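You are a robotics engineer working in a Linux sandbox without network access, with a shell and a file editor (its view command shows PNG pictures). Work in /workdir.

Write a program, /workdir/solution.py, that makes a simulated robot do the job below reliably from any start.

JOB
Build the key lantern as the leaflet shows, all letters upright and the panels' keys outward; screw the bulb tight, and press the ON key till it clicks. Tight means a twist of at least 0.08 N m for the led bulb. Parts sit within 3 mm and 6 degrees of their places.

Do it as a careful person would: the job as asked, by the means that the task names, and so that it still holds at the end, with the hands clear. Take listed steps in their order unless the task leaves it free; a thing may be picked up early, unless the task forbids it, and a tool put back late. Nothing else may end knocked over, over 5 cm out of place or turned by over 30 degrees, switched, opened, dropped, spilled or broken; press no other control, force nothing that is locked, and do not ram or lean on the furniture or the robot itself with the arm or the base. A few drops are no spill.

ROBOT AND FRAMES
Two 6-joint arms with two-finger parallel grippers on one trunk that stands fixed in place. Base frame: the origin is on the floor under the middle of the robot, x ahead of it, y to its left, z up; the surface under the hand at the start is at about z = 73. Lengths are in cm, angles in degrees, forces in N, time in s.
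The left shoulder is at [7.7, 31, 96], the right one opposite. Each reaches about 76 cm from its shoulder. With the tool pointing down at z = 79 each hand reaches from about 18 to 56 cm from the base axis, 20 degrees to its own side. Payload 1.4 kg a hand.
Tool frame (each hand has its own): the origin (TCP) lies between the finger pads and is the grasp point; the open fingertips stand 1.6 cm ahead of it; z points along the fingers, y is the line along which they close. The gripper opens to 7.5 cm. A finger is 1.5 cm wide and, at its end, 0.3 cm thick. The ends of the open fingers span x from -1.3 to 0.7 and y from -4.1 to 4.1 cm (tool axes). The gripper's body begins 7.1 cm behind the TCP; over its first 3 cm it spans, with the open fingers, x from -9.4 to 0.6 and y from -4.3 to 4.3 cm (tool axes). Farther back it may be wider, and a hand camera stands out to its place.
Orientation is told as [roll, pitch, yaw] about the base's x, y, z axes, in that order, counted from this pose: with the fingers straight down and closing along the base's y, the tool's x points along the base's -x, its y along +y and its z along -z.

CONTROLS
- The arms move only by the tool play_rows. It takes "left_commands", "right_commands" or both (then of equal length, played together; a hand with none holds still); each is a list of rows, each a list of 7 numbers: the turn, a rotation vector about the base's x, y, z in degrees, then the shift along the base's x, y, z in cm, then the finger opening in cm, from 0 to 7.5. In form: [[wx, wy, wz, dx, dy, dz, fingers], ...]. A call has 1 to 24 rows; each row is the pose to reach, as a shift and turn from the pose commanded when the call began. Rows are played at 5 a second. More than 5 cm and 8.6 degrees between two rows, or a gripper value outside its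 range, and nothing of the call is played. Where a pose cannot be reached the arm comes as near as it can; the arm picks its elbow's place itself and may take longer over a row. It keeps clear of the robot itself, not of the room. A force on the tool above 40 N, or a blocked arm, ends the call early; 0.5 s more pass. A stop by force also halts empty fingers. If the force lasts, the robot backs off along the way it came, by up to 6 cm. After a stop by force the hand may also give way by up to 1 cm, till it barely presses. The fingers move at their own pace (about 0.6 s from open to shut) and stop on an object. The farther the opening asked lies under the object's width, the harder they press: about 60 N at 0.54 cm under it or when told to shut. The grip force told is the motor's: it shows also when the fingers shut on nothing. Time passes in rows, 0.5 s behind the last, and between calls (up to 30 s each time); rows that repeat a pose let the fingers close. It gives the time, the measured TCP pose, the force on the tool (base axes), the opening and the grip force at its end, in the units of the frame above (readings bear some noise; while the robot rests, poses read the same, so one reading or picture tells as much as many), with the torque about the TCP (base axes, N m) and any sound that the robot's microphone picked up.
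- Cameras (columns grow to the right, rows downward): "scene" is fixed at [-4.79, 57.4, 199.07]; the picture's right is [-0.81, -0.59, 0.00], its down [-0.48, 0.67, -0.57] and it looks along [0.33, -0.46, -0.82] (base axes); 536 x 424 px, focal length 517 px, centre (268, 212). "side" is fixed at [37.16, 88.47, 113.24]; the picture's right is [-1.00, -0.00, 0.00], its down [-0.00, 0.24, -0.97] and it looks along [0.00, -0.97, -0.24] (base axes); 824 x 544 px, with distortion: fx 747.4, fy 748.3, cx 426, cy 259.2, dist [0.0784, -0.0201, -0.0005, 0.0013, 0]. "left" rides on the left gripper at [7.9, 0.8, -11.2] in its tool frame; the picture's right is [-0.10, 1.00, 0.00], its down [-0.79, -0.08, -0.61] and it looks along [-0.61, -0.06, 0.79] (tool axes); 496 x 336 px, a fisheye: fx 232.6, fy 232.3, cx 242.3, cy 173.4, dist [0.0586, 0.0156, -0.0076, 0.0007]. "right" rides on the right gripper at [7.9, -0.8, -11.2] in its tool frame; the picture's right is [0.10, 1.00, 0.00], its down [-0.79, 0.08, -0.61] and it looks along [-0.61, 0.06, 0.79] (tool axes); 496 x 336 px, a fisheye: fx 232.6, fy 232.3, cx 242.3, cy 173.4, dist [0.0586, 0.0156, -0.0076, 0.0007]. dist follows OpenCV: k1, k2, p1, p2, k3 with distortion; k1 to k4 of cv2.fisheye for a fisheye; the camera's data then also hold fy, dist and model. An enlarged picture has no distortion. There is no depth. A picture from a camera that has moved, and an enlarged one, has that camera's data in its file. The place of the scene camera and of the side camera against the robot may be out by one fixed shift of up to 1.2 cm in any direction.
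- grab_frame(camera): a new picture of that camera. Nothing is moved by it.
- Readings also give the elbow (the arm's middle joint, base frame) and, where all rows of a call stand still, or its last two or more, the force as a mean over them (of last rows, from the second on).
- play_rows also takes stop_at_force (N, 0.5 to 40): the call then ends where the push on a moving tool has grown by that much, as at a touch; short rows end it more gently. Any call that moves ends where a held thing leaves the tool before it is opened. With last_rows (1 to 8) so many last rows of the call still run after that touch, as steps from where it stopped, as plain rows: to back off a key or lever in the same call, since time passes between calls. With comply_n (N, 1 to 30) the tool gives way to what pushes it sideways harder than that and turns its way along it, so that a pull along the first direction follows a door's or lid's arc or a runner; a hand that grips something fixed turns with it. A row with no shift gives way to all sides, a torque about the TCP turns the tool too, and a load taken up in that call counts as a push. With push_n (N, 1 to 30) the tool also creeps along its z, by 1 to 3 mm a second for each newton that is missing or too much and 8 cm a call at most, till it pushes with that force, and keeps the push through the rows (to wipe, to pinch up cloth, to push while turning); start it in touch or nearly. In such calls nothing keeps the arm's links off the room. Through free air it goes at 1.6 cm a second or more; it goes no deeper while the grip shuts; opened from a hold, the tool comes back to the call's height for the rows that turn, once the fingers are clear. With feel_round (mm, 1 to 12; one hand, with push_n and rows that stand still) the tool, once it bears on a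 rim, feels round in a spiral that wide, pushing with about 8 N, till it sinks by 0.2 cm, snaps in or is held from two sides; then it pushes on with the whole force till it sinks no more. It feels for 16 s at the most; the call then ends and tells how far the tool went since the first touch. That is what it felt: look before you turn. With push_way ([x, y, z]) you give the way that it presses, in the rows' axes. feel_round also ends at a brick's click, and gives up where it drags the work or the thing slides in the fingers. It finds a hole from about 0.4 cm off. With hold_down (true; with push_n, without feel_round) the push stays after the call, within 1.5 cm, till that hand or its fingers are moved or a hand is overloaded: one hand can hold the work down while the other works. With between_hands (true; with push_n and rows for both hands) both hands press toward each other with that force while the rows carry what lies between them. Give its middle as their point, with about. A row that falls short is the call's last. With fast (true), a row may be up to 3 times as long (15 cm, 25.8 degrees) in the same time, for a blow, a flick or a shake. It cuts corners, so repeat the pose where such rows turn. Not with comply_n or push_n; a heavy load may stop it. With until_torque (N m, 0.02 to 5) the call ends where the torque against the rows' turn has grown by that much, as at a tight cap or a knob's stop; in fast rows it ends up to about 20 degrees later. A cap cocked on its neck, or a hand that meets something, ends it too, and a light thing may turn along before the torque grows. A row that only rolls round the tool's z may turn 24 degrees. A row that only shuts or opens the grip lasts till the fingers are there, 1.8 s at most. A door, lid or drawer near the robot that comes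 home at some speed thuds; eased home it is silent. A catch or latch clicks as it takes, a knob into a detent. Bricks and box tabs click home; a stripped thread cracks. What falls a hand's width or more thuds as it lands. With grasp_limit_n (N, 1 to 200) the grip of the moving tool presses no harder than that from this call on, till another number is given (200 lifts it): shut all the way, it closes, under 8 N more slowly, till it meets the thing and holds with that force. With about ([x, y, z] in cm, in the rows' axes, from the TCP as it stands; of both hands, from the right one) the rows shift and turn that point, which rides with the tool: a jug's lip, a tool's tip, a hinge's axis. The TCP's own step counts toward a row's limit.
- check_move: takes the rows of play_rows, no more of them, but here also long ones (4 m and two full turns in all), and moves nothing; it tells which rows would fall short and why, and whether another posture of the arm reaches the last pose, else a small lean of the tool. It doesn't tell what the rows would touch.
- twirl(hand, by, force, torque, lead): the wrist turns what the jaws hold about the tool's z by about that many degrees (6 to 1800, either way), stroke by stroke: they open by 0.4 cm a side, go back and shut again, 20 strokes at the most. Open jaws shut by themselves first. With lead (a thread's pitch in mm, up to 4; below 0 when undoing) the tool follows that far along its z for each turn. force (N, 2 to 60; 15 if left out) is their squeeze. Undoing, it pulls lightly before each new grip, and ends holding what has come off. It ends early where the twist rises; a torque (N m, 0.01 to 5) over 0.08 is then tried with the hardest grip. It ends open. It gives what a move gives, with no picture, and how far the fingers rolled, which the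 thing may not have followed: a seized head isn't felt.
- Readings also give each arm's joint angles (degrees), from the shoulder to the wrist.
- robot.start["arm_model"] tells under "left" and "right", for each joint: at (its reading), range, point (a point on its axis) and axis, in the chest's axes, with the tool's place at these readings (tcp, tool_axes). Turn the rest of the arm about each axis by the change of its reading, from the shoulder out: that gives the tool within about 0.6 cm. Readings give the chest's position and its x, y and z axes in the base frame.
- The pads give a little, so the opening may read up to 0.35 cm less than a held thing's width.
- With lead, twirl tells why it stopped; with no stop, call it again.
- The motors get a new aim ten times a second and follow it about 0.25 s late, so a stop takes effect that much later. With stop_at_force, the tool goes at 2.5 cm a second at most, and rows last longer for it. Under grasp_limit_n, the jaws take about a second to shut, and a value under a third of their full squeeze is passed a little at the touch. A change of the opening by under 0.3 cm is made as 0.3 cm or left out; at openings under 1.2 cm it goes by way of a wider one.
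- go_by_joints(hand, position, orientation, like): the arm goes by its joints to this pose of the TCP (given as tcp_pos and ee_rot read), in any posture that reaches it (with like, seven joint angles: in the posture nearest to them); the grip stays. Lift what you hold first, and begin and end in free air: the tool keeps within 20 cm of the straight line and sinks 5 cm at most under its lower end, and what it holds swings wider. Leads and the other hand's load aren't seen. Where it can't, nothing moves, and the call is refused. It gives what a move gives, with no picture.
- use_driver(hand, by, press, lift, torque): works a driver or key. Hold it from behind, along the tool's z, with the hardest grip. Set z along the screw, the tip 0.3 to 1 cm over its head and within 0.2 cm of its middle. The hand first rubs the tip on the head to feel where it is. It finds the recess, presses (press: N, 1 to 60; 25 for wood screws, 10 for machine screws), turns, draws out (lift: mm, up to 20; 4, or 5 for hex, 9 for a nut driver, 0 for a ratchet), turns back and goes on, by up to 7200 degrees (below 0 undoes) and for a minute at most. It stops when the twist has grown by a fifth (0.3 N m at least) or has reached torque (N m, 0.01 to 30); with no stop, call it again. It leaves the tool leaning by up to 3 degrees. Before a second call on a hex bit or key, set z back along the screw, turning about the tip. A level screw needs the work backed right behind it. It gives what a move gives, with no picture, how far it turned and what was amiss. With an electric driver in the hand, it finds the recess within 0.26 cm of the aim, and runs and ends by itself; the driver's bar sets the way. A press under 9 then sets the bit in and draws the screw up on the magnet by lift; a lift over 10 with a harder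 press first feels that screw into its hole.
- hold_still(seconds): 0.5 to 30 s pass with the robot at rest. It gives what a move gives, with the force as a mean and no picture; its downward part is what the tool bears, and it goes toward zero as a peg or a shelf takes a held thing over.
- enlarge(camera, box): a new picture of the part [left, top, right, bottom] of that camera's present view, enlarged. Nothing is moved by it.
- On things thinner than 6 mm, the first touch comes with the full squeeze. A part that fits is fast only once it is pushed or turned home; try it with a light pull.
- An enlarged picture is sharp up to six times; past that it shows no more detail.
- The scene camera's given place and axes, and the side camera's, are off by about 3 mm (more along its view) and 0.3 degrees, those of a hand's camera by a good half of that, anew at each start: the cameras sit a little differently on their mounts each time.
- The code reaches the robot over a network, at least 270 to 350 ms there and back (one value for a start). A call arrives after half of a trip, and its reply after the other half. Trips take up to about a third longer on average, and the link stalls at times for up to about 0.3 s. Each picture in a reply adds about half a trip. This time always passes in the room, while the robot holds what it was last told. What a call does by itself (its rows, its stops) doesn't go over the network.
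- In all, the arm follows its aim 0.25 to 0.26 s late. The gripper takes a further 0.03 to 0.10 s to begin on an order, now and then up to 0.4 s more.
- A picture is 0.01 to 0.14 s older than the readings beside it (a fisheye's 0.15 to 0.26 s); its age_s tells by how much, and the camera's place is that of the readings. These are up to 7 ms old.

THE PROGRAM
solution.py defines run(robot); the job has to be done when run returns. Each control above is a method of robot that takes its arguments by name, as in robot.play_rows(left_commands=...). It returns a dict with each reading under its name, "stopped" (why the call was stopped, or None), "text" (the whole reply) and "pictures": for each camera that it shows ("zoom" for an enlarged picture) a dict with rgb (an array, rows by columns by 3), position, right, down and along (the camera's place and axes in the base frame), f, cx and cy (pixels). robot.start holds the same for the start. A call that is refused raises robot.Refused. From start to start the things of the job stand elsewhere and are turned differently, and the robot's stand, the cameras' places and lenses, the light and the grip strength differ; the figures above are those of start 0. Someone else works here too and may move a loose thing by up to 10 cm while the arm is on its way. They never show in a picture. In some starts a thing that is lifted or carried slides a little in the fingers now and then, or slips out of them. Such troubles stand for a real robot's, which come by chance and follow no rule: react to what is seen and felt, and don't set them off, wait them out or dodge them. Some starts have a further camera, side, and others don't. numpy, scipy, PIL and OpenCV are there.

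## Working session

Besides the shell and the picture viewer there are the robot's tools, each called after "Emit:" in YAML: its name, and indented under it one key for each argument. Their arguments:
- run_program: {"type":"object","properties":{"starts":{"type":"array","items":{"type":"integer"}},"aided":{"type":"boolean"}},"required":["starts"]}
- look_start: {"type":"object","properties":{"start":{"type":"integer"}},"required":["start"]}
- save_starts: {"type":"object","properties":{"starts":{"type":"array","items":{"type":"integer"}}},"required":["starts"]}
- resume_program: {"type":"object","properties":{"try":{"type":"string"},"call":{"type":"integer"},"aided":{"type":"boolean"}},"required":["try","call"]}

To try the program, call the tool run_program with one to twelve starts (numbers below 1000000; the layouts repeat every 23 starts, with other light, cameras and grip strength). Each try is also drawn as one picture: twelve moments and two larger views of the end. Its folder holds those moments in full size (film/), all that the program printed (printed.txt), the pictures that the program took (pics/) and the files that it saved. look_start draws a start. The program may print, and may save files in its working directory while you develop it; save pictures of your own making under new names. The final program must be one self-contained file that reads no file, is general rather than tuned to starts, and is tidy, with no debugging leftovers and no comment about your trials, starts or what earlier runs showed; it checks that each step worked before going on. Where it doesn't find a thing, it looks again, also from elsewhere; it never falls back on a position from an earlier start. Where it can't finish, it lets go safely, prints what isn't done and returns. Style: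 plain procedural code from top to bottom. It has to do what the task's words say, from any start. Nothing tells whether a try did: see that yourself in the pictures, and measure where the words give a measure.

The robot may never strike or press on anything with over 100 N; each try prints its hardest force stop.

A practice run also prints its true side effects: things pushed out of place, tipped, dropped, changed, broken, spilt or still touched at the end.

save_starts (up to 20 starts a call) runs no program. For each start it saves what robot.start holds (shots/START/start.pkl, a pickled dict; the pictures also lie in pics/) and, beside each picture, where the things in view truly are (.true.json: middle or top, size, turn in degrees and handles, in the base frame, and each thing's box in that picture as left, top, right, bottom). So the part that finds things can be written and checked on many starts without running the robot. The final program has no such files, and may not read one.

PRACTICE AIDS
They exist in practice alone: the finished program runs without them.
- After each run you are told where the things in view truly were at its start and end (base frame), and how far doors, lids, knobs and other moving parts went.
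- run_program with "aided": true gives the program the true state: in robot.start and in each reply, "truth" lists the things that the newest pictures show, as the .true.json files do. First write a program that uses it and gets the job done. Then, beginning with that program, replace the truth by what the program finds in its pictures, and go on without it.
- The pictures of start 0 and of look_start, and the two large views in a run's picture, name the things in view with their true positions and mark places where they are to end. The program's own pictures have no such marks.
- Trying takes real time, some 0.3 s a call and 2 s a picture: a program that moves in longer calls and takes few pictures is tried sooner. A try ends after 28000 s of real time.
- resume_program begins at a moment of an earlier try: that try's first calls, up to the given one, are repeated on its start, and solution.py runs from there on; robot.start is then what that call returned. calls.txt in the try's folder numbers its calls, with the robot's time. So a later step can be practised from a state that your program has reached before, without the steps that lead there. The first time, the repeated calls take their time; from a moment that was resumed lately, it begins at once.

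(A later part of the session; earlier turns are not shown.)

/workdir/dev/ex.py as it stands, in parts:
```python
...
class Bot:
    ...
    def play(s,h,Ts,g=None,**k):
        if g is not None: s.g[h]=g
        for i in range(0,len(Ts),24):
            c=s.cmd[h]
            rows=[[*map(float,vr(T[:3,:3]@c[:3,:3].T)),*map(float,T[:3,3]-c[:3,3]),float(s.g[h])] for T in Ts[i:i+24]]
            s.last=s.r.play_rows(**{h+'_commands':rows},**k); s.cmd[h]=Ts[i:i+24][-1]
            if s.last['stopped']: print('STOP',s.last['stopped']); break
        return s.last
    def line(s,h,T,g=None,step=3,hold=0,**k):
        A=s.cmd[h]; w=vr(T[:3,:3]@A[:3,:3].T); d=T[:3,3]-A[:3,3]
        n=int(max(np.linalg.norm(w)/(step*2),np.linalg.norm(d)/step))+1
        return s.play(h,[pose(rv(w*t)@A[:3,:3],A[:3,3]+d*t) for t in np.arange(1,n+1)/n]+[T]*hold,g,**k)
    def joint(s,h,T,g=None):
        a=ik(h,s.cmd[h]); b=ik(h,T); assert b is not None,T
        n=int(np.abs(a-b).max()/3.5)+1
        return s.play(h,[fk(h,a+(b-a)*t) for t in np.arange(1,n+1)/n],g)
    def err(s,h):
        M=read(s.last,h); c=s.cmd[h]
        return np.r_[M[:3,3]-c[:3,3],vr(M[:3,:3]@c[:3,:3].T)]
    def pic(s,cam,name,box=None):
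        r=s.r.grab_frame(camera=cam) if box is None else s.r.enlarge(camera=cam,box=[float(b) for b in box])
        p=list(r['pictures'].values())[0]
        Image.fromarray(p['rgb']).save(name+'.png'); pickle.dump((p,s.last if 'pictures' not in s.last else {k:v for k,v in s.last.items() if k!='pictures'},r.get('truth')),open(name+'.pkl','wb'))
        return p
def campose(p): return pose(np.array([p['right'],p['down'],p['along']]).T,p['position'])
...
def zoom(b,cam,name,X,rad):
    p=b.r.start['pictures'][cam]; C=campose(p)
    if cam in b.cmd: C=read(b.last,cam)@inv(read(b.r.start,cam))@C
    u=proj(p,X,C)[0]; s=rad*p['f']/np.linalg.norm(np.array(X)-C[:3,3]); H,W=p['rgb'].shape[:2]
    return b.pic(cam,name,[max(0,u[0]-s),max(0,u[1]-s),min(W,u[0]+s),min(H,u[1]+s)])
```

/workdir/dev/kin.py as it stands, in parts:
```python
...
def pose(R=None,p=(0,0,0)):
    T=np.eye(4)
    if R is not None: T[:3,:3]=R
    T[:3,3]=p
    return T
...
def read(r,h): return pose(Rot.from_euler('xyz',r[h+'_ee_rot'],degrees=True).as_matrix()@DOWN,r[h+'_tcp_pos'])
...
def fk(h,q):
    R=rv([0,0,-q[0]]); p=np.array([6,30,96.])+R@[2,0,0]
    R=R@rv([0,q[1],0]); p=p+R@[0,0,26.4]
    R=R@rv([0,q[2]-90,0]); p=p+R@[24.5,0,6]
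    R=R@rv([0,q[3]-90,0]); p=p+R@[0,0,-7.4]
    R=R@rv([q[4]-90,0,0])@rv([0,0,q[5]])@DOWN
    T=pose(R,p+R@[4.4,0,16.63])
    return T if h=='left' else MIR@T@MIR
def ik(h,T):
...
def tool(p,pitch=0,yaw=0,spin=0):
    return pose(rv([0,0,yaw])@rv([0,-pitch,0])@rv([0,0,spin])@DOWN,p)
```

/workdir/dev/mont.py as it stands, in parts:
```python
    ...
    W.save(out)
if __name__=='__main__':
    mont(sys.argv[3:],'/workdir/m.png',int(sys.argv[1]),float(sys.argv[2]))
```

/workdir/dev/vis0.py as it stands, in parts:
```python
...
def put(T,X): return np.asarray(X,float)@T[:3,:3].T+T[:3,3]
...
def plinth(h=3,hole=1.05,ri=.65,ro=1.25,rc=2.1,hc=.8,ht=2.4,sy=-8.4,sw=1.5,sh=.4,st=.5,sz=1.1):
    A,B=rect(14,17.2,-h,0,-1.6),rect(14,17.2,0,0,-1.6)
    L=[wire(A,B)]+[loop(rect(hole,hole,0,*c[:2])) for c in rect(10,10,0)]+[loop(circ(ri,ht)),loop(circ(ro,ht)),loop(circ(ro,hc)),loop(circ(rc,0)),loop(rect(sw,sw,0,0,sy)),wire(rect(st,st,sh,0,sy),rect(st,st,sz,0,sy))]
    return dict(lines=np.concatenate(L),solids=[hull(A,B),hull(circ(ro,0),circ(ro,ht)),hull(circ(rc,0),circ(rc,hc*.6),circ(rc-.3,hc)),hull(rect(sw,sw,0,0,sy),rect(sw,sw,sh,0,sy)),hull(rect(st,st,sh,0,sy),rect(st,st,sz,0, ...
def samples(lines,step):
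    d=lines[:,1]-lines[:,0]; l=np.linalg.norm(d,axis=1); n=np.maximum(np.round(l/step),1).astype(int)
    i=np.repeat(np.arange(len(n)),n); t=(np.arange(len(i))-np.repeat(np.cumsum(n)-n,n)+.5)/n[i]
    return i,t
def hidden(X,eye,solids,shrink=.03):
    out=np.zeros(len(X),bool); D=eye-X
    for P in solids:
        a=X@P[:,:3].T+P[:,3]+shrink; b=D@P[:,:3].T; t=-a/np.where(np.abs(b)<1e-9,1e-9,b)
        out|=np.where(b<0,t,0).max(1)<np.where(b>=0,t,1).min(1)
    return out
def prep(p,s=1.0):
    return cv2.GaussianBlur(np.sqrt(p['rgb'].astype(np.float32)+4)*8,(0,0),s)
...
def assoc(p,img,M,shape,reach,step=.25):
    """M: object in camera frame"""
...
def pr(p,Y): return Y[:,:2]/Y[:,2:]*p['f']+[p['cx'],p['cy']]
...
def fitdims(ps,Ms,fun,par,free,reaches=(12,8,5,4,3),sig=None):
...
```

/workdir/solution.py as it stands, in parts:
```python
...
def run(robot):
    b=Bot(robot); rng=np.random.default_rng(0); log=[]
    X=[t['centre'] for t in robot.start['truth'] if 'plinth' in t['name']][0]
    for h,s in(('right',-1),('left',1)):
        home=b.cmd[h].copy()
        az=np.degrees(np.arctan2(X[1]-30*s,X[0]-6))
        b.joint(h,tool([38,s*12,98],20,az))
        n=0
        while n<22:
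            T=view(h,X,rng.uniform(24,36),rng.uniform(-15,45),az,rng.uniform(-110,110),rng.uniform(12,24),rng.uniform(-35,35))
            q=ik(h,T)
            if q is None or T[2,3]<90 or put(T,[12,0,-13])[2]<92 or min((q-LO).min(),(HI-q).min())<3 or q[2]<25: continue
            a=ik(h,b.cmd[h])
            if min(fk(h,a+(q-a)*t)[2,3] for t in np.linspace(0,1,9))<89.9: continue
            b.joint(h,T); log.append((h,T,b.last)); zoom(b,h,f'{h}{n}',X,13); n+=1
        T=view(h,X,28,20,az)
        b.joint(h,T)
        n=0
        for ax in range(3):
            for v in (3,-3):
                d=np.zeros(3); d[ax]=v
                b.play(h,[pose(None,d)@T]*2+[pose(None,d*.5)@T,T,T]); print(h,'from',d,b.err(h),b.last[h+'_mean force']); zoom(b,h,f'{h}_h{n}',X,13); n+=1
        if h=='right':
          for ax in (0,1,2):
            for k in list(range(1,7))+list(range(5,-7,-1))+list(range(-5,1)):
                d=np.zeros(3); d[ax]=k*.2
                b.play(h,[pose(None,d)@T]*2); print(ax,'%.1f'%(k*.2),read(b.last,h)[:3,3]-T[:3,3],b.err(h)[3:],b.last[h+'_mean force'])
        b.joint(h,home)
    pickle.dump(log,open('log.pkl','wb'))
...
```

Emit:
run_program:
  starts: [0,7]
  aided: true

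```text
start 0: the program crashed; ended at 154 s after 57 calls; force stops 0; side effects: none; picture: runs/008_start0/film.png
truly, at the start (base frame, cm): lantern plinth middle [46.4, -10.2, 75.7], turned -80.0 degrees; frosted tube middle [57.2, 3.9, 77.9], turned 136.0 degrees; corner post middle [61.0, -36.8, 81.1], turned 82.0 degrees; corner post middle [60.2, -42.3, 81.1], turned -8.0 degrees; corner post middle [59.4, -47.9, 81.1], turned 82.0 degrees; corner post middle [58.6, -53.4, 81.1], turned 172.0 degrees; cream key panel middle [40.1, 20.3, 79.4], turned -92.0 degrees; red key panel middle [45.5, 20.1, 79.4], turned -92.0 degrees; cream key panel middle [56.3, 19.7, 79.4], turned -92.0 degrees; red key panel middle [50.9, 19.9, 79.4], turned -92.0 degrees; top frame middle [44.1, -36.0, 74.5], turned 111.0 degrees; lantern roof middle [43.6, -55.0, 75.5], turned -84.0 degrees; led bulb middle [40.6, 3.5, 75.2], turned -79.0 degrees; red keycap middle [60.5, -33.1, 74.6], turned 11.0 degrees; post board middle [51.2, -43.9, 74.5], turned -98.0 degrees; panel board middle [48.7, 15.0, 74.9], turned -92.0 degrees
truly, at the end (base frame, cm): lantern plinth middle [46.4, -10.2, 75.7], turned -80.0 degrees; frosted tube middle [57.2, 3.9, 77.9], turned 136.0 degrees; corner post middle [61.0, -36.8, 81.1], turned 82.0 degrees; corner post middle [60.2, -42.3, 81.1], turned -8.0 degrees; corner post middle [59.4, -47.9, 81.1], turned 82.0 degrees; corner post middle [58.6, -53.4, 81.1], turned 172.0 degrees; cream key panel middle [40.1, 20.3, 79.4], turned -92.0 degrees; red key panel middle [45.5, 20.1, 79.4], turned -92.0 degrees; cream key panel middle [56.3, 19.7, 79.4], turned -92.0 degrees; red key panel middle [50.9, 19.9, 79.4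], turned -92.0 degrees; top frame middle [44.1, -36.0, 74.5], turned 111.0 degrees; lantern roof middle [43.6, -55.0, 75.5], turned -84.0 degrees; led bulb middle [40.6, 3.5, 75.2], turned -79.0 degrees; red keycap middle [60.5, -33.1, 74.6], turned 11.0 degrees; panel board middle [48.7, 15.0, 74.9], turned -92.0 degrees; post board middle [51.2, -43.9, 74.5], turned -98.0 degrees
Traceback (most recent call last):
  File "solution.py", line 28, in run
    b.play(h,[pose(None,d)@T]*2+[pose(None,d*.5)@T,T,T]); print(h,'from',d,b.err(h),b.last[h+'_mean force']); zoom(b,h,f'{h}_h{n}',X,13); n+=1
                                                                                    ~~~~~~^^^^^^^^^^^^^^^^^
KeyError: 'right_mean force'

start 7: the program crashed; ended at 162 s after 57 calls; force stops 0; side effects: none; picture: runs/008_start7/film.png
truly, at the start (base frame, cm): lantern plinth middle [48.8, -5.9, 75.7], turned -76.0 degrees; frosted tube middle [47.6, 17.8, 77.9], turned -85.0 degrees; corner post middle [54.3, -23.7, 81.1], turned 85.0 degrees; corner post middle [53.8, -29.3, 81.1], turned -5.0 degrees; corner post middle [53.3, -34.8, 81.1], turned 85.0 degrees; corner post middle [52.8, -40.4, 81.1], turned 175.0 degrees; cream key panel middle [39.3, 36.6, 79.4], turned -100.0 degrees; red key panel middle [44.6, 35.7, 79.4], turned -100.0 degrees; cream key panel middle [55.3, 33.8, 79.4], turned -100.0 degrees; red key panel middle [50.0, 34.8, 79.4], turned -100.0 degrees; top frame middle [41.4, -28.8, 74.5], turned 88.0 degrees; lantern roof middle [37.1, -42.1, 75.5], turned -35.0 degrees; led bulb middle [60.1, 16.7, 74.4], turned -86.0 degrees; red keycap middle [58.4, -22.4, 74.2], turned -54.0 degrees; post board middle [44.9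, -31.3, 74.5], turned -95.0 degrees; panel board middle [47.1, 30.2, 74.9], turned -100.0 degrees
truly, at the end (base frame, cm): lantern plinth middle [48.8, -5.9, 75.7], turned -76.0 degrees; frosted tube middle [47.6, 17.8, 77.9], turned -85.0 degrees; corner post middle [54.3, -23.7, 81.1], turned 85.0 degrees; corner post middle [53.8, -29.3, 81.1], turned -5.0 degrees; corner post middle [53.3, -34.8, 81.1], turned 85.0 degrees; corner post middle [52.8, -40.4, 81.1], turned 175.0 degrees; cream key panel middle [39.3, 36.6, 79.4], turned -100.0 degrees; red key panel middle [44.6, 35.7, 79.4], turned -100.0 degrees; cream key panel middle [55.3, 33.8, 79.4], turned -100.0 degrees; red key panel middle [50.0, 34.8, 79.4], turned -100.0 degrees; top frame middle [41.4, -28.8, 74.5], turned 88.0 degrees; lantern roof middle [37.1, -42.1, 75.5], turned -35.0 degrees; led bulb middle [60.1, 16.7, 74.4], turned -86.0 degrees; red keycap middle [58.4, -22.4, 74.2], turned -54.0 degrees; post board middle [44.9, -31.3, 74.5], turned -95.0 degrees; lantern leaflet middle [74.7, -11.2, 86.3], turned -83.0 degrees
Traceback (most recent call last):
  File "solution.py", line 28, in run
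    b.play(h,[pose(None,d)@T]*2+[pose(None,d*.5)@T,T,T]); print(h,'from',d,b.err(h),b.last[h+'_mean force']); zoom(b,h,f'{h}_h{n}',X,13); n+=1
                                                                                    ~~~~~~^^^^^^^^^^^^^^^^^
KeyError: 'right_mean force'
```

```bash
cd /workdir; ls runs; ls -l --time-style=full-iso runs/*_start0/right0.png runs/*_start7/right0.png runs/*_start?/log.pkl
```

```text
003_start8
004_start0
005_start0
006_start0
007_start0
008_start0
008_start7
-rw-r--r-- 1 agent agent 299128 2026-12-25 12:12:03.773086337 +0000 runs/008_start0/right0.png
-rw-r--r-- 1 agent agent 343700 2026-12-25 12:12:03.005086309 +0000 runs/008_start7/right0.pngls: cannot access 'runs/*_start?/log.pkl': No such file or directory
```

```bash
cd /workdir; sed -i "s/b.last\[h+'_mean force'\]/b.last[h+'_force']/g; s/n<22/n<(22 if h=='left' else 10)/; s/default_rng(0)/default_rng(1)/" solution.py; sed -i "s/q\[2\]<25/q[2]<20/" solution.py
```

```text
(no output)
```

Emit:
run_program:
  starts: [0]
  aided: true

```text
start 0: the program ran to its end; ended at 352 s after 178 calls; force stops 0; side effects: none; picture: runs/009_start0/film.png
truly, at the start (base frame, cm): lantern plinth middle [46.4, -10.2, 75.7], turned -80.0 degrees; frosted tube middle [57.2, 3.9, 77.9], turned 136.0 degrees; corner post middle [61.0, -36.8, 81.1], turned 82.0 degrees; corner post middle [60.2, -42.3, 81.1], turned -8.0 degrees; corner post middle [59.4, -47.9, 81.1], turned 82.0 degrees; corner post middle [58.6, -53.4, 81.1], turned 172.0 degrees; cream key panel middle [40.1, 20.3, 79.4], turned -92.0 degrees; red key panel middle [45.5, 20.1, 79.4], turned -92.0 degrees; cream key panel middle [56.3, 19.7, 79.4], turned -92.0 degrees; red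 key panel middle [50.9, 19.9, 79.4], turned -92.0 degrees; top frame middle [44.1, -36.0, 74.5], turned 111.0 degrees; lantern roof middle [43.6, -55.0, 75.5], turned -84.0 degrees; led bulb middle [40.6, 3.5, 75.2], turned -79.0 degrees; red keycap middle [60.5, -33.1, 74.6], turned 11.0 degrees; post board middle [51.2, -43.9, 74.5], turned -98.0 degrees; panel board middle [48.7, 15.0, 74.9], turned -92.0 degrees
truly, at the end (base frame, cm): lantern plinth middle [46.4, -10.2, 75.7], turned -80.0 degrees; frosted tube middle [57.2, 3.9, 77.9], turned 136.0 degrees; corner post middle [61.0, -36.8, 81.1], turned 82.0 degrees; corner post middle [60.2, -42.3, 81.1], turned -8.0 degrees; corner post middle [59.4, -47.9, 81.1], turned 82.0 degrees; corner post middle [58.6, -53.4, 81.1], turned 172.0 degrees; cream key panel middle [40.1, 20.3, 79.4], turned -92.0 degrees; red key panel middle [45.5, 20.1, 79.4], turned -92.0 degrees; cream key panel middle [56.3, 19.7, 79.4], turned -92.0 degrees; red key panel middle [50.9, 19.9, 79.4], turned -92.0 degrees; top frame middle [44.1, -36.0, 74.5], turned 111.0 degrees; lantern roof middle [43.6, -55.0, 75.5], turned -84.0 degrees; led bulb middle [40.6, 3.5, 75.2], turned -79.0 degrees; red keycap middle [60.5, -33.1, 74.6], turned 11.0 degrees; post board middle [51.2, -43.9, 74.5], turned -98.0 degrees; panel board middle [48.7, 15.0, 74.9], turned -92.0 degrees
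1.0 [ 0.11 -0.64 -0.33] [-0.09  0.4  -0.08] [2.2, 1.7, 0.0]
1 -1.2 [ 0.07 -0.99 -0.51] [-0.35  0.72 -0.21] [2.3, 2.0, 0.6]
1 -1.0 [ 0.06 -0.98 -0.51] [-0.35  0.72 -0.21] [1.0, 1.0, 0.0]
1 -0.8 [ 0.01 -0.9  -0.5 ] [-0.35  0.72 -0.11] [1.5, 1.2, -0.2]
1 -0.6 [-0.03 -0.83 -0.5 ] [-0.35  0.72 -0.01] [0.9, -0.2, -0.3]
1 -0.4 [-0.04 -0.78 -0.5 ] [-0.35  0.72  0.09] [-0.1, 1.0, -0.5]
1 -0.2 [-0.14 -0.53 -0.51] [-0.27  0.76  0.12] [-0.9, 0.4, -0.7]
1 0.0 [-0.11 -0.43 -0.42] [-0.18  0.58  0.12] [-0.6, -1.6, -1.3]
2 0.2 [ 0.11 -0.29 -0.17] [-0.    0.22  0.12] [-1.8, -0.8, -1.7]
2 0.4 [ 0.08 -0.29 -0.15] [-0.    0.22  0.12] [-2.0, -0.3, -0.6]
2 0.6 [ 0.03 -0.28 -0.01] [-0.09  0.4   0.12] [-0.9, -1.2, -0.8]
2 0.8 [-0.   -0.29  0.11] [-0.18  0.58  0.12] [-0.4, -1.3, -1.9]
2 1.0 [-0.07 -0.3   0.22] [-0.27  0.76  0.12] [-1.4, -1.9, -2.2]
2 1.2 [-0.11 -0.35  0.29] [-0.36  0.94  0.12] [-0.8, -0.2, -1.0]
2 1.0 [-0.1  -0.34  0.3 ] [-0.31  0.85  0.12] [0.1, -0.1, -1.7]
2 0.8 [-0.1  -0.32  0.3 ] [-0.31  0.85  0.22] [0.6, 0.0, 0.5]
2 0.6 [-0.1  -0.31  0.3 ] [-0.31  0.85  0.22] [0.2, 0.2, -0.2]
2 0.4 [-0.   -0.23  0.33] [-0.18  0.58  0.22] [1.3, 0.2, 0.9]
2 0.2 [ 0.11 -0.18  0.32] [-0.05  0.31  0.22] [0.8, 0.7, 0.8]
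2 0.0 [ 0.21 -0.11  0.3 ] [0.08 0.04 0.22] [1.3, 0.7, 0.8]
2 -0.2 [ 0.16 -0.15  0.05] [0.08 0.04 0.22] [1.2, 0.2, 0.6]
2 -0.4 [ 0.22 -0.08  0.  ] [ 0.22 -0.23  0.23] [1.1, 0.7, 0.4]
2 -0.6 [ 0.25 -0.09 -0.12] [ 0.26 -0.32  0.23] [0.5, 0.1, 0.7]
2 -0.8 [ 0.14 -0.13 -0.37] [ 0.17 -0.14  0.22] [2.0, 0.6, 1.0]
2 -1.0 [ 0.1  -0.16 -0.58] [ 0.22 -0.23  0.23] [0.3, 0.2, 0.7]
2 -1.2 [ 0.18 -0.08 -0.59] [ 0.3  -0.41  0.23] [-0.4, 0.1, 0.6]
2 -1.0 [ 0.17 -0.08 -0.6 ] [ 0.3  -0.41  0.23] [0.0, -0.6, 0.1]
2 -0.8 [ 0.16 -0.08 -0.59] [ 0.26 -0.32  0.23] [0.3, -0.8, -0.3]
2 -0.6 [ 0.16 -0.07 -0.58] [ 0.26 -0.32  0.23] [0.2, -0.9, 0.3]
2 -0.4 [ 0.14 -0.11 -0.57] [ 0.26 -0.32  0.23] [0.4, -0.7, -0.8]
2 -0.2 [-0.04 -0.2  -0.58] [0.04 0.13 0.22] [0.2, 0.5, -0.2]
2 0.0 [-0.24 -0.28 -0.59] [-0.18  0.58  0.22] [-1.6, -1.0, -1.9]
left from [3. 0. 0.] [-0.13  0.06 -0.74  1.05  0.65 -0.34] [2.7, -3.0, 0.3]
left from [-3.  0.  0.] [-0.17 -0.07  0.57 -0.91 -0.93  0.56] [-2.7, 1.7, -0.4]
left from [0. 3. 0.] [ 0.13  0.19  0.59 -0.51 -0.91 -0.34] [-3.0, 3.1, -1.6]
left from [ 0. -3.  0.] [-0.16  0.31 -0.85  0.91  0.93  0.56] [3.4, -3.3, 0.3]
left from [0. 0. 3.] [-0.13  0.24 -0.61  0.84  0.85  0.46] [2.4, -1.9, 0.1]
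left from [ 0.  0. -3.] [-0.08  0.15 -1.32  0.56  0.57  0.46] [-0.5, 0.8, -1.6]
```

```bash
cd /workdir; cat > dev/a1.py <<'E'
from vis0 import *
import glob,re
def plinth2(**k): 
    s=plinth(h=3,hole=1.04,ri=.7,ro=1.3,rc=2.13,hc=.8,ht=2.2,sy=-8.5,sw=1.4,sh=.5,st=.5,sz=1.0); return s
S=plinth2()
def coarse(p,M,shape,R=90):
    img=prep(p,2.5); gx=cv2.Sobel(img,cv2.CV_32F,1,0)/8; gy=cv2.Sobel(img,cv2.CV_32F,0,1)/8
    maps=[]
    for b in range(12):
        a=b*np.pi/12; g=np.linalg.norm(gx*np.cos(a)+gy*np.sin(a),axis=2)-np.linalg.norm(-gx*np.sin(a)+gy*np.cos(a),axis=2)
        maps.append(np.pad(cv2.dilate(np.clip(g,0,4),np.ones((5,5))),R+300))
    maps=np.array(maps); best=[]
    for rz in range(-6,7,2):
      for sc in (-1,0,1):
        N=M@pose(rv([0,0,rz]),[0,0,sc])
        L=shape['lines']; i,t=samples(L,.5); X=L[i,0]+t[:,None]*(L[i,1]-L[i,0]); D=L[i,1]-L[i,0]
        ok=~hidden(X,inv(N)[:3,3],shape['solids']); u=pr(p,put(N,X)); d=pr(p,put(N,X+.001*D))-u
        b=np.round((np.arctan2(d[:,1],d[:,0])+np.pi/2)/np.pi*12).astype(int)%12; u=u.astype(int)+300
        ok&=(u>0).all(1)&(u<1090).all(1)
        s=sum(maps[k,y:y+2*R:2,x:x+2*R:2] for k,(x,y) in zip(b[ok],u[ok])); j=np.unravel_index(s.argmax(),s.shape)
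        best.append((s.max(),N,np.array(j[::-1])*2-R))
    s,N,sh=max(best,key=lambda b:b[0]); c=N[:3,3]; e=c/c[2]+np.r_[sh/p['f'],0]
    return pose(Rot.align_vectors([e],[c])[0].as_matrix())@N
if __name__=='__main__':
  out=[]
  for run,W in [('008_start0',(46.4,-10.2,-80)),('009_start0',(46.4,-10.2,-80)),('008_start7',(48.8,-5.9,-76))]:
    W=pose(rv([0,0,W[2]]),[W[0],W[1],76.2])@pose(None,[0,1.6,0])
    for f in sorted(glob.glob(f'/workdir/runs/{run}/*.pkl'),key=lambda f:__import__('os').path.getmtime(f)):
        n=f.split('/')[-1][:-4]
        if n=='log': continue
        p,r,_=pickle.load(open(f,'rb')); h='left' if 'left' in n else 'right'
        C0=campose(p); M=coarse(p,inv(C0)@W,S)
        (M,),_=fitdims([p],[M],plinth2,{},[],(14,8,5,3))
        i,t,u,nn,w=assoc(p,prep(p),M,S,3); L=S['lines']; X=L[i,0]+t[:,None]*(L[i,1]-L[i,0]); e=((pr(p,put(M,X))-u)*nn).sum(1)
        q=np.mean((w>.5)&(abs(e)<1))
        T0=read(r,h); T=W@inv(M)@inv(C0)@T0
        out.append((run,n,h,np.delete(r[h+'_joint angles'],2),T0,T,q))
        print(run[2:],n,'%.2f'%q,T[:3,3]-T0[:3,3],vr(T[:3,:3]@T0[:3,:3].T),out[-1][3].round())
  pickle.dump(out,open('/workdir/dev/armerr.pkl','wb'))
E
cd dev; python3 a1.py | cut -c1-130 | awk 'NR%2==0 || /_h/'
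```

```text
8_start0 right1 0.86 [ 0.09 -0.95 -0.41] [-1.99  3.51  1.06] [23. 26. 81. 64. 87. 76.]
8_start0 right3 0.91 [ 0.08 -0.52 -0.99] [-2.04  3.24  1.12] [  30.   12.  115.   33.   95. -104.]
8_start0 right5 0.92 [-0.08 -0.11 -0.94] [-1.23  3.05  0.72] [  14.   -2.  122.   37.   70. -105.]
8_start0 right7 0.95 [-0.11 -0.4  -0.57] [-1.6   3.11  0.72] [  20.   22.   90.   60.   74. -100.]
8_start0 right9 0.65 [ 0.44 -0.78 -0.51] [-3.24  2.73  1.18] [ 44.  21.  97.  50. 109. -52.]
8_start0 right11 0.90 [ 0.23 -0.54 -0.28] [-1.51  2.9   1.08] [ 28.  40.  68.  70.  90. -77.]
8_start0 right13 0.94 [ 0.8  -1.33  0.05] [-3.03  2.42  0.49] [ 50.  35.  77.  69. 120.  27.]
8_start0 right15 0.81 [ 0.19 -0.61 -0.5 ] [-1.28  3.1   0.89] [  29.   32.   80.   63.   90. -106.]
8_start0 right17 0.84 [ 0.05 -0.03 -0.72] [-0.53  3.01  1.09] [ -3.   8. 126.  27.  54.  48.]
8_start0 right19 0.76 [ 0.3  -0.92 -0.55] [-2.06  2.89  0.61] [ 34.  12. 103.  50. 102. -59.]
8_start0 right21 0.91 [ 0.13 -0.67 -0.82] [-2.05  3.06  1.06] [ 22.  -6. 123.  32.  83. -17.]
9_start0 right1 0.85 [ 0.27 -0.02 -0.09] [-0.14  2.79  0.89] [-4. 44. 65. 74. 55. 13.]
9_start0 right3 0.93 [-0.07  0.03 -0.29] [-0.62  2.97  0.8 ] [ 10.  29.  82.  65.  66. -97.]
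9_start0 right5 0.91 [ 0.16 -0.42 -0.81] [-1.88  2.79  0.85] [ 28.   5. 111.  41.  91. -89.]
9_start0 right7 0.69 [ 0.27 -0.77 -0.19] [-2.5   2.73  0.82] [ 36.  36.  61.  77. 100. -21.]
9_start0 right9 0.86 [-0.09 -0.06 -0.24] [-0.82  3.19  0.93] [  9.  40.  70.  72.  65. -82.]
9_start0 right_h0 0.86 [ 0.19 -0.99 -0.56] [-1.95  3.12  0.92] [26. 21. 98. 42. 89. -1.]
9_start0 right_h1 0.88 [ 0.14 -0.78 -0.48] [-2.09  2.97  1.1 ] [ 26.  19. 100.  40.  90.   0.]
9_start0 right_h2 0.85 [ 0.13 -0.83 -0.56] [-2.17  3.05  1.08] [26. 21. 99. 41. 90.  1.]
9_start0 right_h3 0.89 [ 0.2  -0.98 -0.47] [-1.98  3.03  0.95] [ 26.  19. 100.  41.  89.  -1.]
9_start0 right_h4 0.88 [ 0.22 -1.   -0.47] [-1.99  3.    0.92] [26. 19. 98. 42. 89. -1.]
9_start0 right_h5 0.86 [ 0.24 -0.98 -0.56] [-1.98  3.08  0.92] [ 26.  21. 100.  40.  89.  -0.]
9_start0 left1 0.91 [ 0.17  0.28 -0.22] [ 0.45  1.15 -0.14] [22. 47. 63. 62. 51. 46.]
9_start0 left3 0.88 [ 0.19  0.34 -0.34] [0.73 1.19 0.35] [38. 55. 38. 68. 82. 21.]
9_start0 left5 0.93 [-0.04  0.37 -0.49] [ 1.31  0.98 -0.04] [ 52.  33.  82.  40.  97. -59.]
9_start0 left7 0.85 [-0.15  0.31 -0.44] [1.2  1.19 0.33] [ 45.  15. 112.  15.  84. -65.]
9_start0 left9 0.87 [ 0.13  0.38 -0.59] [ 1.12  0.96 -0.07] [ 57.  12. 117.  17. 108. -71.]
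9_start0 left11 0.87 [-0.19  0.18 -0.38] [0.89 1.58 0.31] [ 31.  24.  97.  35.  70. -83.]
9_start0 left13 0.81 [-0.    0.62 -0.61] [0.78 1.08 0.73] [ 52.  42.  57.  64.  93. -93.]
9_start0 left15 0.94 [ 0.04  0.73 -0.62] [ 1.51  1.11 -0.29] [ 52.  32.  86.  40. 108.  85.]
9_start0 left17 0.93 [ 0.2   0.78 -0.63] [ 1.03  1.38 -0.05] [ 55.  17. 110.  21. 109.  89.]
9_start0 left19 0.82 [ 0.17  0.49 -0.45] [0.93 1.57 0.11] [ 52.  11. 109.  24. 100.  14.]
9_start0 left21 0.75 [ 0.24  0.48 -0.56] [0.88 1.08 0.69] [ 59.  56.  31.  79. 107. -54.]
9_start0 left_h0 0.82 [ 0.26  0.5  -0.41] [0.99 1.34 0.24] [45. 51. 51. 60. 90. -0.]
9_start0 left_h1 0.77 [ 0.16  0.38 -0.36] [0.93 1.29 0.16] [45. 48. 54. 57. 90.  1.]
9_start0 left_h2 0.80 [ 0.28  0.52 -0.36] [0.89 1.22 0.31] [45. 48. 53. 58. 90. -1.]
9_start0 left_h3 0.80 [ 0.11  0.39 -0.45] [1.01 1.42 0.13] [45. 50. 52. 59. 90.  0.]
9_start0 left_h4 0.78 [ 0.12  0.41 -0.45] [1.06 1.44 0.19] [45. 50. 51. 60. 90.  0.]
9_start0 left_h5 0.81 [ 0.19  0.4  -0.44] [0.96 1.34 0.22] [45. 50. 53. 58. 90.  0.]
8_start7 right1 0.78 [ 0.4  -0.31  0.03] [ 0.33  0.41 -0.83] [26. 36. 65. 70. 87. 77.]
8_start7 right3 0.87 [-0.01  0.2  -0.18] [ 0.3   0.03 -0.81] [34. 24. 84. 57. 97. -2.]
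8_start7 right5 0.94 [-0.35 -0.11 -0.13] [ 0.23  0.12 -1.06] [  23.   29.   78.   62.   72. -102.]
8_start7 right7 0.76 [-0.48  0.21 -0.46] [-0.47  0.48 -0.66] [ 45.  30.  85.  53. 108. -54.]
8_start7 right9 0.87 [-0.36  0.08 -0.25] [ 0.26  0.32 -1.09] [ 31.  53.  44.  80.  90. -78.]
8_start7 right11 0.83 [ 0.19  0.21 -0.42] [ 0.25 -0.14 -1.57] [ 51.  44.  61.  74. 120.  24.]
8_start7 right13 0.79 [-0.36 -0.18 -0.31] [ 0.49  0.33 -1.28] [  32.   42.   61.   70.   90. -106.]
8_start7 right15 0.79 [-0.44  0.02 -0.36] [ 0.48  0.34 -1.46] [ 37.  20.  91.  52. 102. -60.]
8_start7 right17 0.91 [-0.2   0.17 -0.06] [ 0.22  0.43 -0.4 ] [ 26.   3. 115.  32.  83. -17.]
8_start7 right19 0.78 [ 0.26 -0.11 -0.1 ] [-0.25 -0.05 -0.8 ] [20. 41. 64. 68. 80. 49.]
8_start7 right21 0.84 [-0.5  -0.04 -0.55] [ 0.28  0.58 -1.02] [ 43.   4. 120.  28. 106. -72.]
```

```bash
cd /workdir/dev; cat > a2.py <<'E'
from vis0 import *
out=pickle.load(open('armerr.pkl','rb'))
def grav(q):
    a=np.radians(q[1]); b=np.radians(q[1]+q[2]-13.8); c=np.radians(q[1]+q[2]+q[3]); cb=np.cos(np.radians(q[4]-90))
    t3=np.sin(c)*cb*.15*1.0; t2=t3+np.sin(b)*.25*1.8; t1=t2+np.sin(a)*.264*3
    return np.array([t1,t2,t3])
def mk(h,q,x):
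    dq=x[:6].copy(); dq[1:4]+=x[6:9]*grav(q)
    B=pose(None,[48,-8,76])
    return B@pose(rv(x[9:12]),x[12:15])@inv(B)@fk(h,q+dq)@pose(rv(x[15:18]),x[18:21])
for name,sig in [('off+sag+world+cam',[2]*6+[2]*3+[.01,.01,.4,.05,.05,.02]+[.2]*3+[.2]*3),('nosag',[2]*6+[.001]*3+[.01,.01,.4,.05,.05,.02]+[.2]*3+[.2]*3),('all free',[2]*6+[2]*3+[1]*6+[1]*6)]:
 print(name)
 for st,h in [('0','right'),('0','left'),('7','right')]:
    D=[o for o in out if o[0][-1]==st and o[2]==h and o[6]>.6]
    Q=[ik(h,o[4]) if ik(h,o[4]) is not None else o[3] for o in D]
    def res(x):
        R=[]
        for o,q in zip(D,Q):
            T=mk(h,q,x); R.append(np.r_[(T[:3,3]-o[5][:3,3])/.1,vr(T[:3,:3]@o[5][:3,:3].T)/.15])
        return np.r_[np.ravel(R),x/sig]
    s=least_squares(res,np.zeros(21)); R=s.fun[:-21].reshape(-1,6)*[.1,.1,.1,.15,.15,.15]
    print(st,h,len(D),'rms',R.std(0),'\n   ',s.x)
    if name[0]=='o' and 0: print(R)
E
python3 a2.py; grep -E "^(0|1|right)" ../runs/009_start0/printed.txt | head -32
```

```text
off+sag+world+cam
0 right 38 rms [0.16 0.13 0.09 0.23 0.19 0.2 ] 
    [-0.87  1.56 -1.63  3.89  0.05 -1.25 -0.63  0.39  3.33 -0.01  0.01  0.66  0.47  0.24  0.02  0.08 -0.06 -0.   -0.22 -0.14  0.42]
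0 left 28 rms [0.08 0.1  0.1  0.19 0.21 0.26] 
    [-0.5   0.4   0.05  0.99 -0.21 -0.01 -0.04 -0.08  2.83  0.01  0.   -0.24  0.06 -0.05  0.01  0.02  0.03 -0.   -0.2   0.02  0.1 ]
7 right 22 rms [0.08 0.09 0.11 0.23 0.22 0.28] 
    [-0.24 -0.39  1.33 -0.41 -0.24  0.12  0.17 -1.14  3.02 -0.   -0.   -0.73 -0.01  0.01  0.   -0.07 -0.11 -0.02 -0.3   0.22  0.04]
nosag
0 right 38 rms [0.16 0.13 0.12 0.25 0.16 0.2 ] 
    [-0.86  0.87 -1.05  3.79  0.06 -1.18 -0.    0.    0.   -0.01  0.01  0.71  0.55  0.28  0.02  0.08 -0.06 -0.   -0.22 -0.15  0.36]
0 left 28 rms [0.08 0.1  0.1  0.19 0.22 0.26] 
    [-0.5   0.32  0.12  1.08 -0.21 -0.03 -0.    0.    0.    0.01  0.   -0.23  0.08 -0.07  0.01  0.02  0.03 -0.   -0.2   0.02  0.08]
7 right 22 rms [0.08 0.1  0.12 0.23 0.23 0.28] 
    [-0.24 -0.22  0.82 -0.38 -0.24  0.11  0.   -0.    0.   -0.   -0.   -0.73 -0.01  0.01  0.   -0.08 -0.12 -0.02 -0.3   0.21  0.01]
all free
0 right 38 rms [0.08 0.09 0.07 0.21 0.16 0.2 ] 
    [-0.38 -0.7   1.33  2.94 -0.08 -0.86 -0.03 -1.    3.49 -0.37  0.41  0.32  1.19  0.07 -0.35  0.12 -0.1  -0.21 -0.18 -0.13  0.21]
0 left 28 rms [0.08 0.09 0.06 0.18 0.18 0.25] 
    [-0.39 -0.    0.4   0.42 -0.59  0.22 -0.22  0.32  1.01  0.85  0.16 -0.24  0.1   0.37 -0.21  0.02  0.05 -0.06 -0.19  0.04  0.2 ]
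7 right 22 rms [0.07 0.09 0.06 0.23 0.22 0.28] 
    [-0.63 -0.04  1.71 -0.9  -0.72  0.31 -0.1  -1.14  1.85 -0.51 -0.25 -0.2  -0.06  0.03  0.29 -0.07 -0.12  0.06 -0.3   0.2   0.07]
right from [3. 0. 0.] [ 0.22 -0.2  -0.5  -0.11  1.28  0.36] [2.6, 0.3, 0.6]
right from [-3.  0.  0.] [-0.2   0.17  0.25  0.77 -0.51 -0.14] [-1.9, -0.6, -0.3]
right from [0. 3. 0.] [-0.03  0.13 -0.62 -0.39  0.81 -0.41] [2.2, 2.0, 0.9]
right from [ 0. -3.  0.] [-0.15 -0.23  0.02  0.47 -0.1   0.53] [-1.3, -1.4, -0.9]
right from [0. 0. 3.] [ 0.27  0.    0.82  0.73 -0.64  0.43] [1.4, -0.8, 0.8]
right from [ 0.  0. -3.] [-0.19 -0.17 -1.25 -0.06  1.2   0.36] [-0.8, 0.0, -1.7]
0 0.2 [ 0.06 -0.08 -0.87] [0.11 0.84 0.36] [-1.2, -0.3, -0.6]
0 0.4 [ 0.19 -0.05 -0.68] [0.2  0.66 0.36] [-1.5, -0.7, -0.7]
0 0.6 [ 0.44  0.04 -0.43] [0.38 0.3  0.26] [-1.1, -1.1, -0.5]
0 0.8 [ 0.58  0.04 -0.28] [0.47 0.12 0.26] [-2.0, -0.5, -1.2]
0 1.0 [0.95 0.09 0.09] [ 0.73 -0.42  0.16] [-2.1, -0.5, -1.0]
0 1.2 [1.05 0.13 0.25] [ 0.82 -0.6   0.17] [-1.6, -1.3, -0.5]
0 1.0 [1.05 0.13 0.23] [ 0.77 -0.51  0.16] [-1.2, 1.1, -0.3]
0 0.8 [1.05 0.15 0.25] [ 0.77 -0.51  0.16] [-0.7, 0.6, 0.0]
0 0.6 [1.03 0.18 0.27] [ 0.77 -0.51  0.16] [1.5, 1.1, 0.6]
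0 0.4 [0.78 0.14 0.09] [ 0.6  -0.15  0.26] [2.2, 0.7, 0.5]
0 0.2 [ 0.41  0.06 -0.26] [0.29 0.48 0.36] [2.4, -0.1, 0.7]
0 0.0 [ 0.19 -0.03 -0.44] [0.11 0.84 0.36] [2.3, 1.5, 0.5]
0 -0.2 [-0.09 -0.14 -0.74] [-0.15  1.37  0.36] [2.7, 1.4, 1.2]
0 -0.4 [-0.33 -0.14 -0.61] [-0.15  1.37  0.36] [2.7, 1.7, -1.0]
0 -0.6 [-0.52 -0.09 -0.65] [-0.19  1.46  0.36] [2.3, 0.1, 0.0]
0 -0.8 [-0.74 -0.19 -0.64] [-0.19  1.46  0.36] [2.3, 1.9, 0.9]
0 -1.0 [-0.95 -0.27 -0.61] [-0.15  1.37  0.36] [2.9, 0.6, -0.2]
0 -1.2 [-1.14 -0.17 -0.58] [-0.15  1.37  0.36] [3.0, 0.8, 0.6]
0 -1.0 [-1.14 -0.19 -0.6 ] [-0.15  1.37  0.36] [1.8, 1.0, -0.4]
0 -0.8 [-1.14 -0.2  -0.61] [-0.15  1.37  0.36] [0.7, -0.3, -1.3]
0 -0.6 [-1.12 -0.22 -0.62] [-0.15  1.37  0.36] [-0.4, 0.2, -0.3]
0 -0.4 [-0.76 -0.08 -0.34] [0.11 0.84 0.26] [-1.6, -0.1, -0.9]
0 -0.2 [-0.57 -0.07 -0.17] [0.29 0.48 0.16] [-2.1, -0.9, -1.3]
0 0.0 [-0.37 -0.04 -0.03] [0.42 0.21 0.16] [-1.7, -0.5, -0.9]
1 0.2 [-0.26  0.18  0.15] [ 0.6  -0.15  0.26] [-2.2, -1.1, -0.8]
1 0.4 [-0.2   0.26  0.23] [ 0.64 -0.24  0.36] [-2.2, -1.4, -0.3]
```

```bash
cd /workdir/dev; cat > a3.py <<'E'
from vis0 import *
log=pickle.load(open('../runs/009_start0/log.pkl','rb'))
out={(o[1]):o for o in pickle.load(open('armerr.pkl','rb')) if o[0]=='009_start0'}
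def jac(h,q):
    T=fk(h,q); J=[]
    for j in range(6):
        d=np.zeros(6); d[j]=1e-3; U=fk(h,q+d)
        J.append(np.r_[(U[:3,3]-T[:3,3])/100/np.radians(1e-3),vr(U[:3,:3]@T[:3,:3].T)/1e-3])
    return np.array(J).T
for hh in ('right','left'):
  E=[];U=[];pq=None
  for h,T,r in log:
    if h!=hh: continue
    q=np.delete(r[h+'_joint angles'],2); qc=ik(h,T); tau=jac(h,q).T@np.r_[r[h+'_force'],r[h+'_torque']]
    if pq is not None: print(h,np.sign(q-pq).astype(int),qc-q,tau)
    pq=q; E.append(qc-q); U.append(tau)
  E=np.array(E);U=np.array(U)
  print([np.polyfit(np.radians(E[:,j]),U[:,j],1).round(2) for j in range(6)])
E
python3 a3.py
```

```text
right [-1  1 -1  1 -1 -1] [-0.06  0.74 -0.3   0.78 -1.57 -0.77] [ 0.64  0.57  0.93  0.55  0.07 -0.04]
right [ 1 -1  1 -1  1 -1] [ 0.42 -1.55  0.76 -0.72  0.84 -1.36] [-0.61 -0.22 -0.68 -0.49  0.16 -0.08]
right [-1  1 -1  1  1 -1] [-0.42  0.96 -0.8   0.65  0.63 -1.31] [ 0.79  0.12  0.91  0.84 -0.34  0.18]
right [ 1 -1  1 -1  1  1] [ 0.59 -0.97  1.19 -2.2   1.42  1.33] [ 0.34 -0.16 -0.67 -0.4  -0.18 -0.05]
right [-1  1 -1  1 -1 -1] [-0.34  0.72 -0.97  1.34 -0.61 -1.14] [ 0.08  0.18  0.83  0.59 -0.06  0.12]
right [ 1  1 -1  1  1  1] [ 0.53  1.46 -1.41  1.1   0.9   1.47] [-0.61  0.69  1.33  0.93  0.09 -0.19]
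right [-1  1 -1 -1 -1 -1] [-0.42  0.93 -0.25  0.11 -0.58 -1.11] [ 0.09  0.22  0.85  0.78 -0.08  0.11]
right [ 1  1 -1  1  1  1] [ 0.41  1.19 -0.36  0.47  1.16  1.44] [-0.45  0.48  0.86  0.73  0.07 -0.09]
right [-1 -1  1 -1 -1 -1] [-0.31 -1.67  0.5  -0.39 -1.12 -1.19] [-0.03 -0.17 -1.02 -0.95 -0.   -0.15]
[array([-38.55,   0.05]), array([11.16,  0.07]), array([-54.38,   0.19]), array([27.31,  0.21]), array([-0.41, -0.01]), array([-2.44, -0.03])]
left [-1  1 -1  1 -1  1] [-0.39  1.03 -0.3  -0.03 -1.27  1.36] [ 0.46 -0.02  0.34  0.32 -0.04 -0.08]
left [ 1 -1  1 -1  1  1] [ 0.44 -1.33  0.84 -1.17  1.68  1.12] [ 0.12 -0.06 -0.57 -0.4  -0.07  0.12]
left [-1  1 -1  1 -1 -1] [-0.24  1.74 -1.54  1.12 -0.83 -1.24] [ 0.49  0.95  1.43  1.3  -0.11 -0.04]
left [ 1 -1  1 -1  1 -1] [ 0.05 -1.58  0.69 -0.91  0.93 -1.21] [ 0.34  0.03 -0.61 -0.5  -0.21 -0.02]
left [-1  1 -1 -1 -1  1] [-0.23  1.54 -1.61 -0.54 -1.08  0.6 ] [ 0.36  0.61  1.25  0.88 -0.12  0.14]
left [ 1 -1  1 -1  1  1] [ 0.4  -1.18  0.69 -1.01  0.74  1.32] [ 0.46 -0.05 -0.69 -0.45 -0.22  0.05]
left [-1  1 -1  1 -1 -1] [-0.23  1.33 -1.42  0.76 -0.85 -1.13] [ 0.14 -0.05  0.7   0.51 -0.08  0.12]
left [ 0 -1  1 -1  1 -1] [ 0.01 -0.99  0.85 -1.21  0.8  -1.29] [ 0.27  0.16 -0.6  -0.44 -0.16 -0.07]
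left [ 1  1 -1  1  1  1] [ 0.3   1.21 -1.41  0.97  1.6   0.98] [-0.31 -0.05  0.77  0.52  0.19  0.04]
left [-1  1 -1  1 -1  1] [-0.44  1.62 -1.52  1.37 -0.64  1.2 ] [-0.1   0.41  1.16  1.11  0.04 -0.02]
left [-1 -1  1 -1 -1 -1] [-0.34 -1.28  0.28 -0.83 -1.09 -1.39] [ 0.09 -0.31 -0.87 -0.57 -0.01 -0.08]
left [ 1 -1 -1  1 -1  1] [ 0.27 -1.15 -1.29  0.95 -0.74  1.37] [ 0.14  0.52  0.54  0.18  0.12 -0.1 ]
left [ 1  1 -1  1  1 -1] [ 0.42  0.89 -0.33  0.54  0.91 -1.2 ] [ 0.11  0.53  0.9   0.7  -0.13  0.13]
left [ 1  1 -1  1  1  1] [ 0.23  1.91 -1.47  0.46  0.96  1.26] [-0.46  0.48  0.9   0.84  0.1  -0.15]
left [-1 -1  1 -1 -1  1] [-0.38 -1.23  0.55 -1.47 -0.71  1.15] [ 0.29 -0.08 -0.76 -0.63 -0.08  0.09]
left [-1 -1  1 -1 -1  1] [-0.19 -1.25  0.75 -0.88 -1.53  0.55] [-0.08 -0.52 -1.1  -0.63 -0.02  0.1 ]
left [ 1 -1  1 -1  1 -1] [ 0.39 -1.35  0.71 -1.04  1.6  -0.47] [-0.24  0.39 -0.1  -0.19  0.04  0.06]
left [-1  1 -1  1 -1 -1] [ 0.08  0.9  -0.94  1.21 -1.63 -0.86] [ 0.48  0.47  1.32  0.84 -0.13 -0.1 ]
left [ 1 -1  1 -1  1 -1] [ 0.26 -1.23  0.99 -1.23  1.53 -1.07] [ 0.4  -0.12 -0.63 -0.45 -0.2   0.06]
left [-1  1 -1  1 -1  1] [-0.27  1.78 -1.81  1.33 -0.89  1.11] [-0.05  1.06  1.52  1.11  0.13 -0.2 ]
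left [ 1  1 -1  1  1 -1] [ 0.3   1.79 -1.91  1.28  0.95 -1.35] [-0.69  0.63  1.11  1.16  0.03  0.24]
[array([-14.65,   0.12]), array([10.19,  0.2 ]), array([-42.78,  -0.05]), array([33.42,  0.29]), array([-0.22, -0.04]), array([-1.47,  0.02])]
```

```bash
cd /workdir
cat > solution.py <<'E'
import sys,os; sys.path.insert(0,'/workdir/dev')
from ex import *
def fine(b,h,T,n=7):
    qt=ik(h,T); D=np.array([.25,.9,.4,.5,.6,.8])
    for k in range(n):
        q=ik(h,read(b.last,h)); c=ik(h,b.cmd[h]); e=qt-q; M=read(b.last,h)
        print('  ',k,'e',e,'c-q',c-q,'pos',M[:3,3]-T[:3,3])
        s=np.sign(e); lead=np.maximum((c-q)*s,D)
        c2=np.where(np.abs(e)>.07,q+s*lead+e*.9,c)
        b.play(h,[fk(h,c2)])
def run(robot):
    b=Bot(robot); h='left'
    P=[37,40,93]
    for n,spin,g in [('a',0,7.5),('b',0,0),('c',90,0),('d',90,7.5),('e',-90,3.0)]:
        b.joint(h,tool(P,0,0,spin),g); b.play(h,[b.cmd[h]]*4)
        b.pic('side',n,[200,60,700,544]); b.pic(h,n+'h',[120,60,370,330])
        if spin==0: zoom(b,'side',n+'z',np.array(P)+[3,0,3],7)
        elif spin==90: zoom(b,'side',n+'z',np.array(P)+[0,0,3],7)
    b.pic('scene','s')
    for T in (tool([40,40,90],20,10),tool([45,42,85],30,0,30),tool([45.3,42,85],30,0,30)):
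        b.joint(h,T); fine(b,h,T)
    T=tool([42,42,78],0,10); b.joint(h,T,0)
    def st(n): print(n,b.last['stopped'],'pos',read(b.last,h)[:3,3],'err',b.err(h),'jerr',ik(h,b.cmd[h])-ik(h,read(b.last,h)),b.last[h+'_force'],b.last[h+'_torque'],b.last.get('mean force'),b.last.get(h+'_mean force'))
    for k in range(12):
        b.line(h,pose(None,[0,0,-.7*k])@T,hold=2); st(k)
    b.line(h,T); st('up')
    b.line(h,pose(None,[0,0,-10])@T,step=1,stop_at_force=5); st('stop'); print(b.last['text'])
    b.cmd[h]=read(b.last,h)
    b.play(h,[b.cmd[h]]*3); st('hold')
    b.line(h,pose(None,[0,0,5])@b.cmd[h]); st('up')
    b.line(h,pose(None,[0,0,-2])@b.cmd[h]); st('down')
    b.play(h,[b.cmd[h]]*10,push_n=10); st('push'); print(b.last['text'])
    b.play(h,[b.cmd[h]]*3); st('hold')
    b.line(h,pose(None,[0,0,3])@b.cmd[h]); st('up')
E

```

```text
(no output)
```

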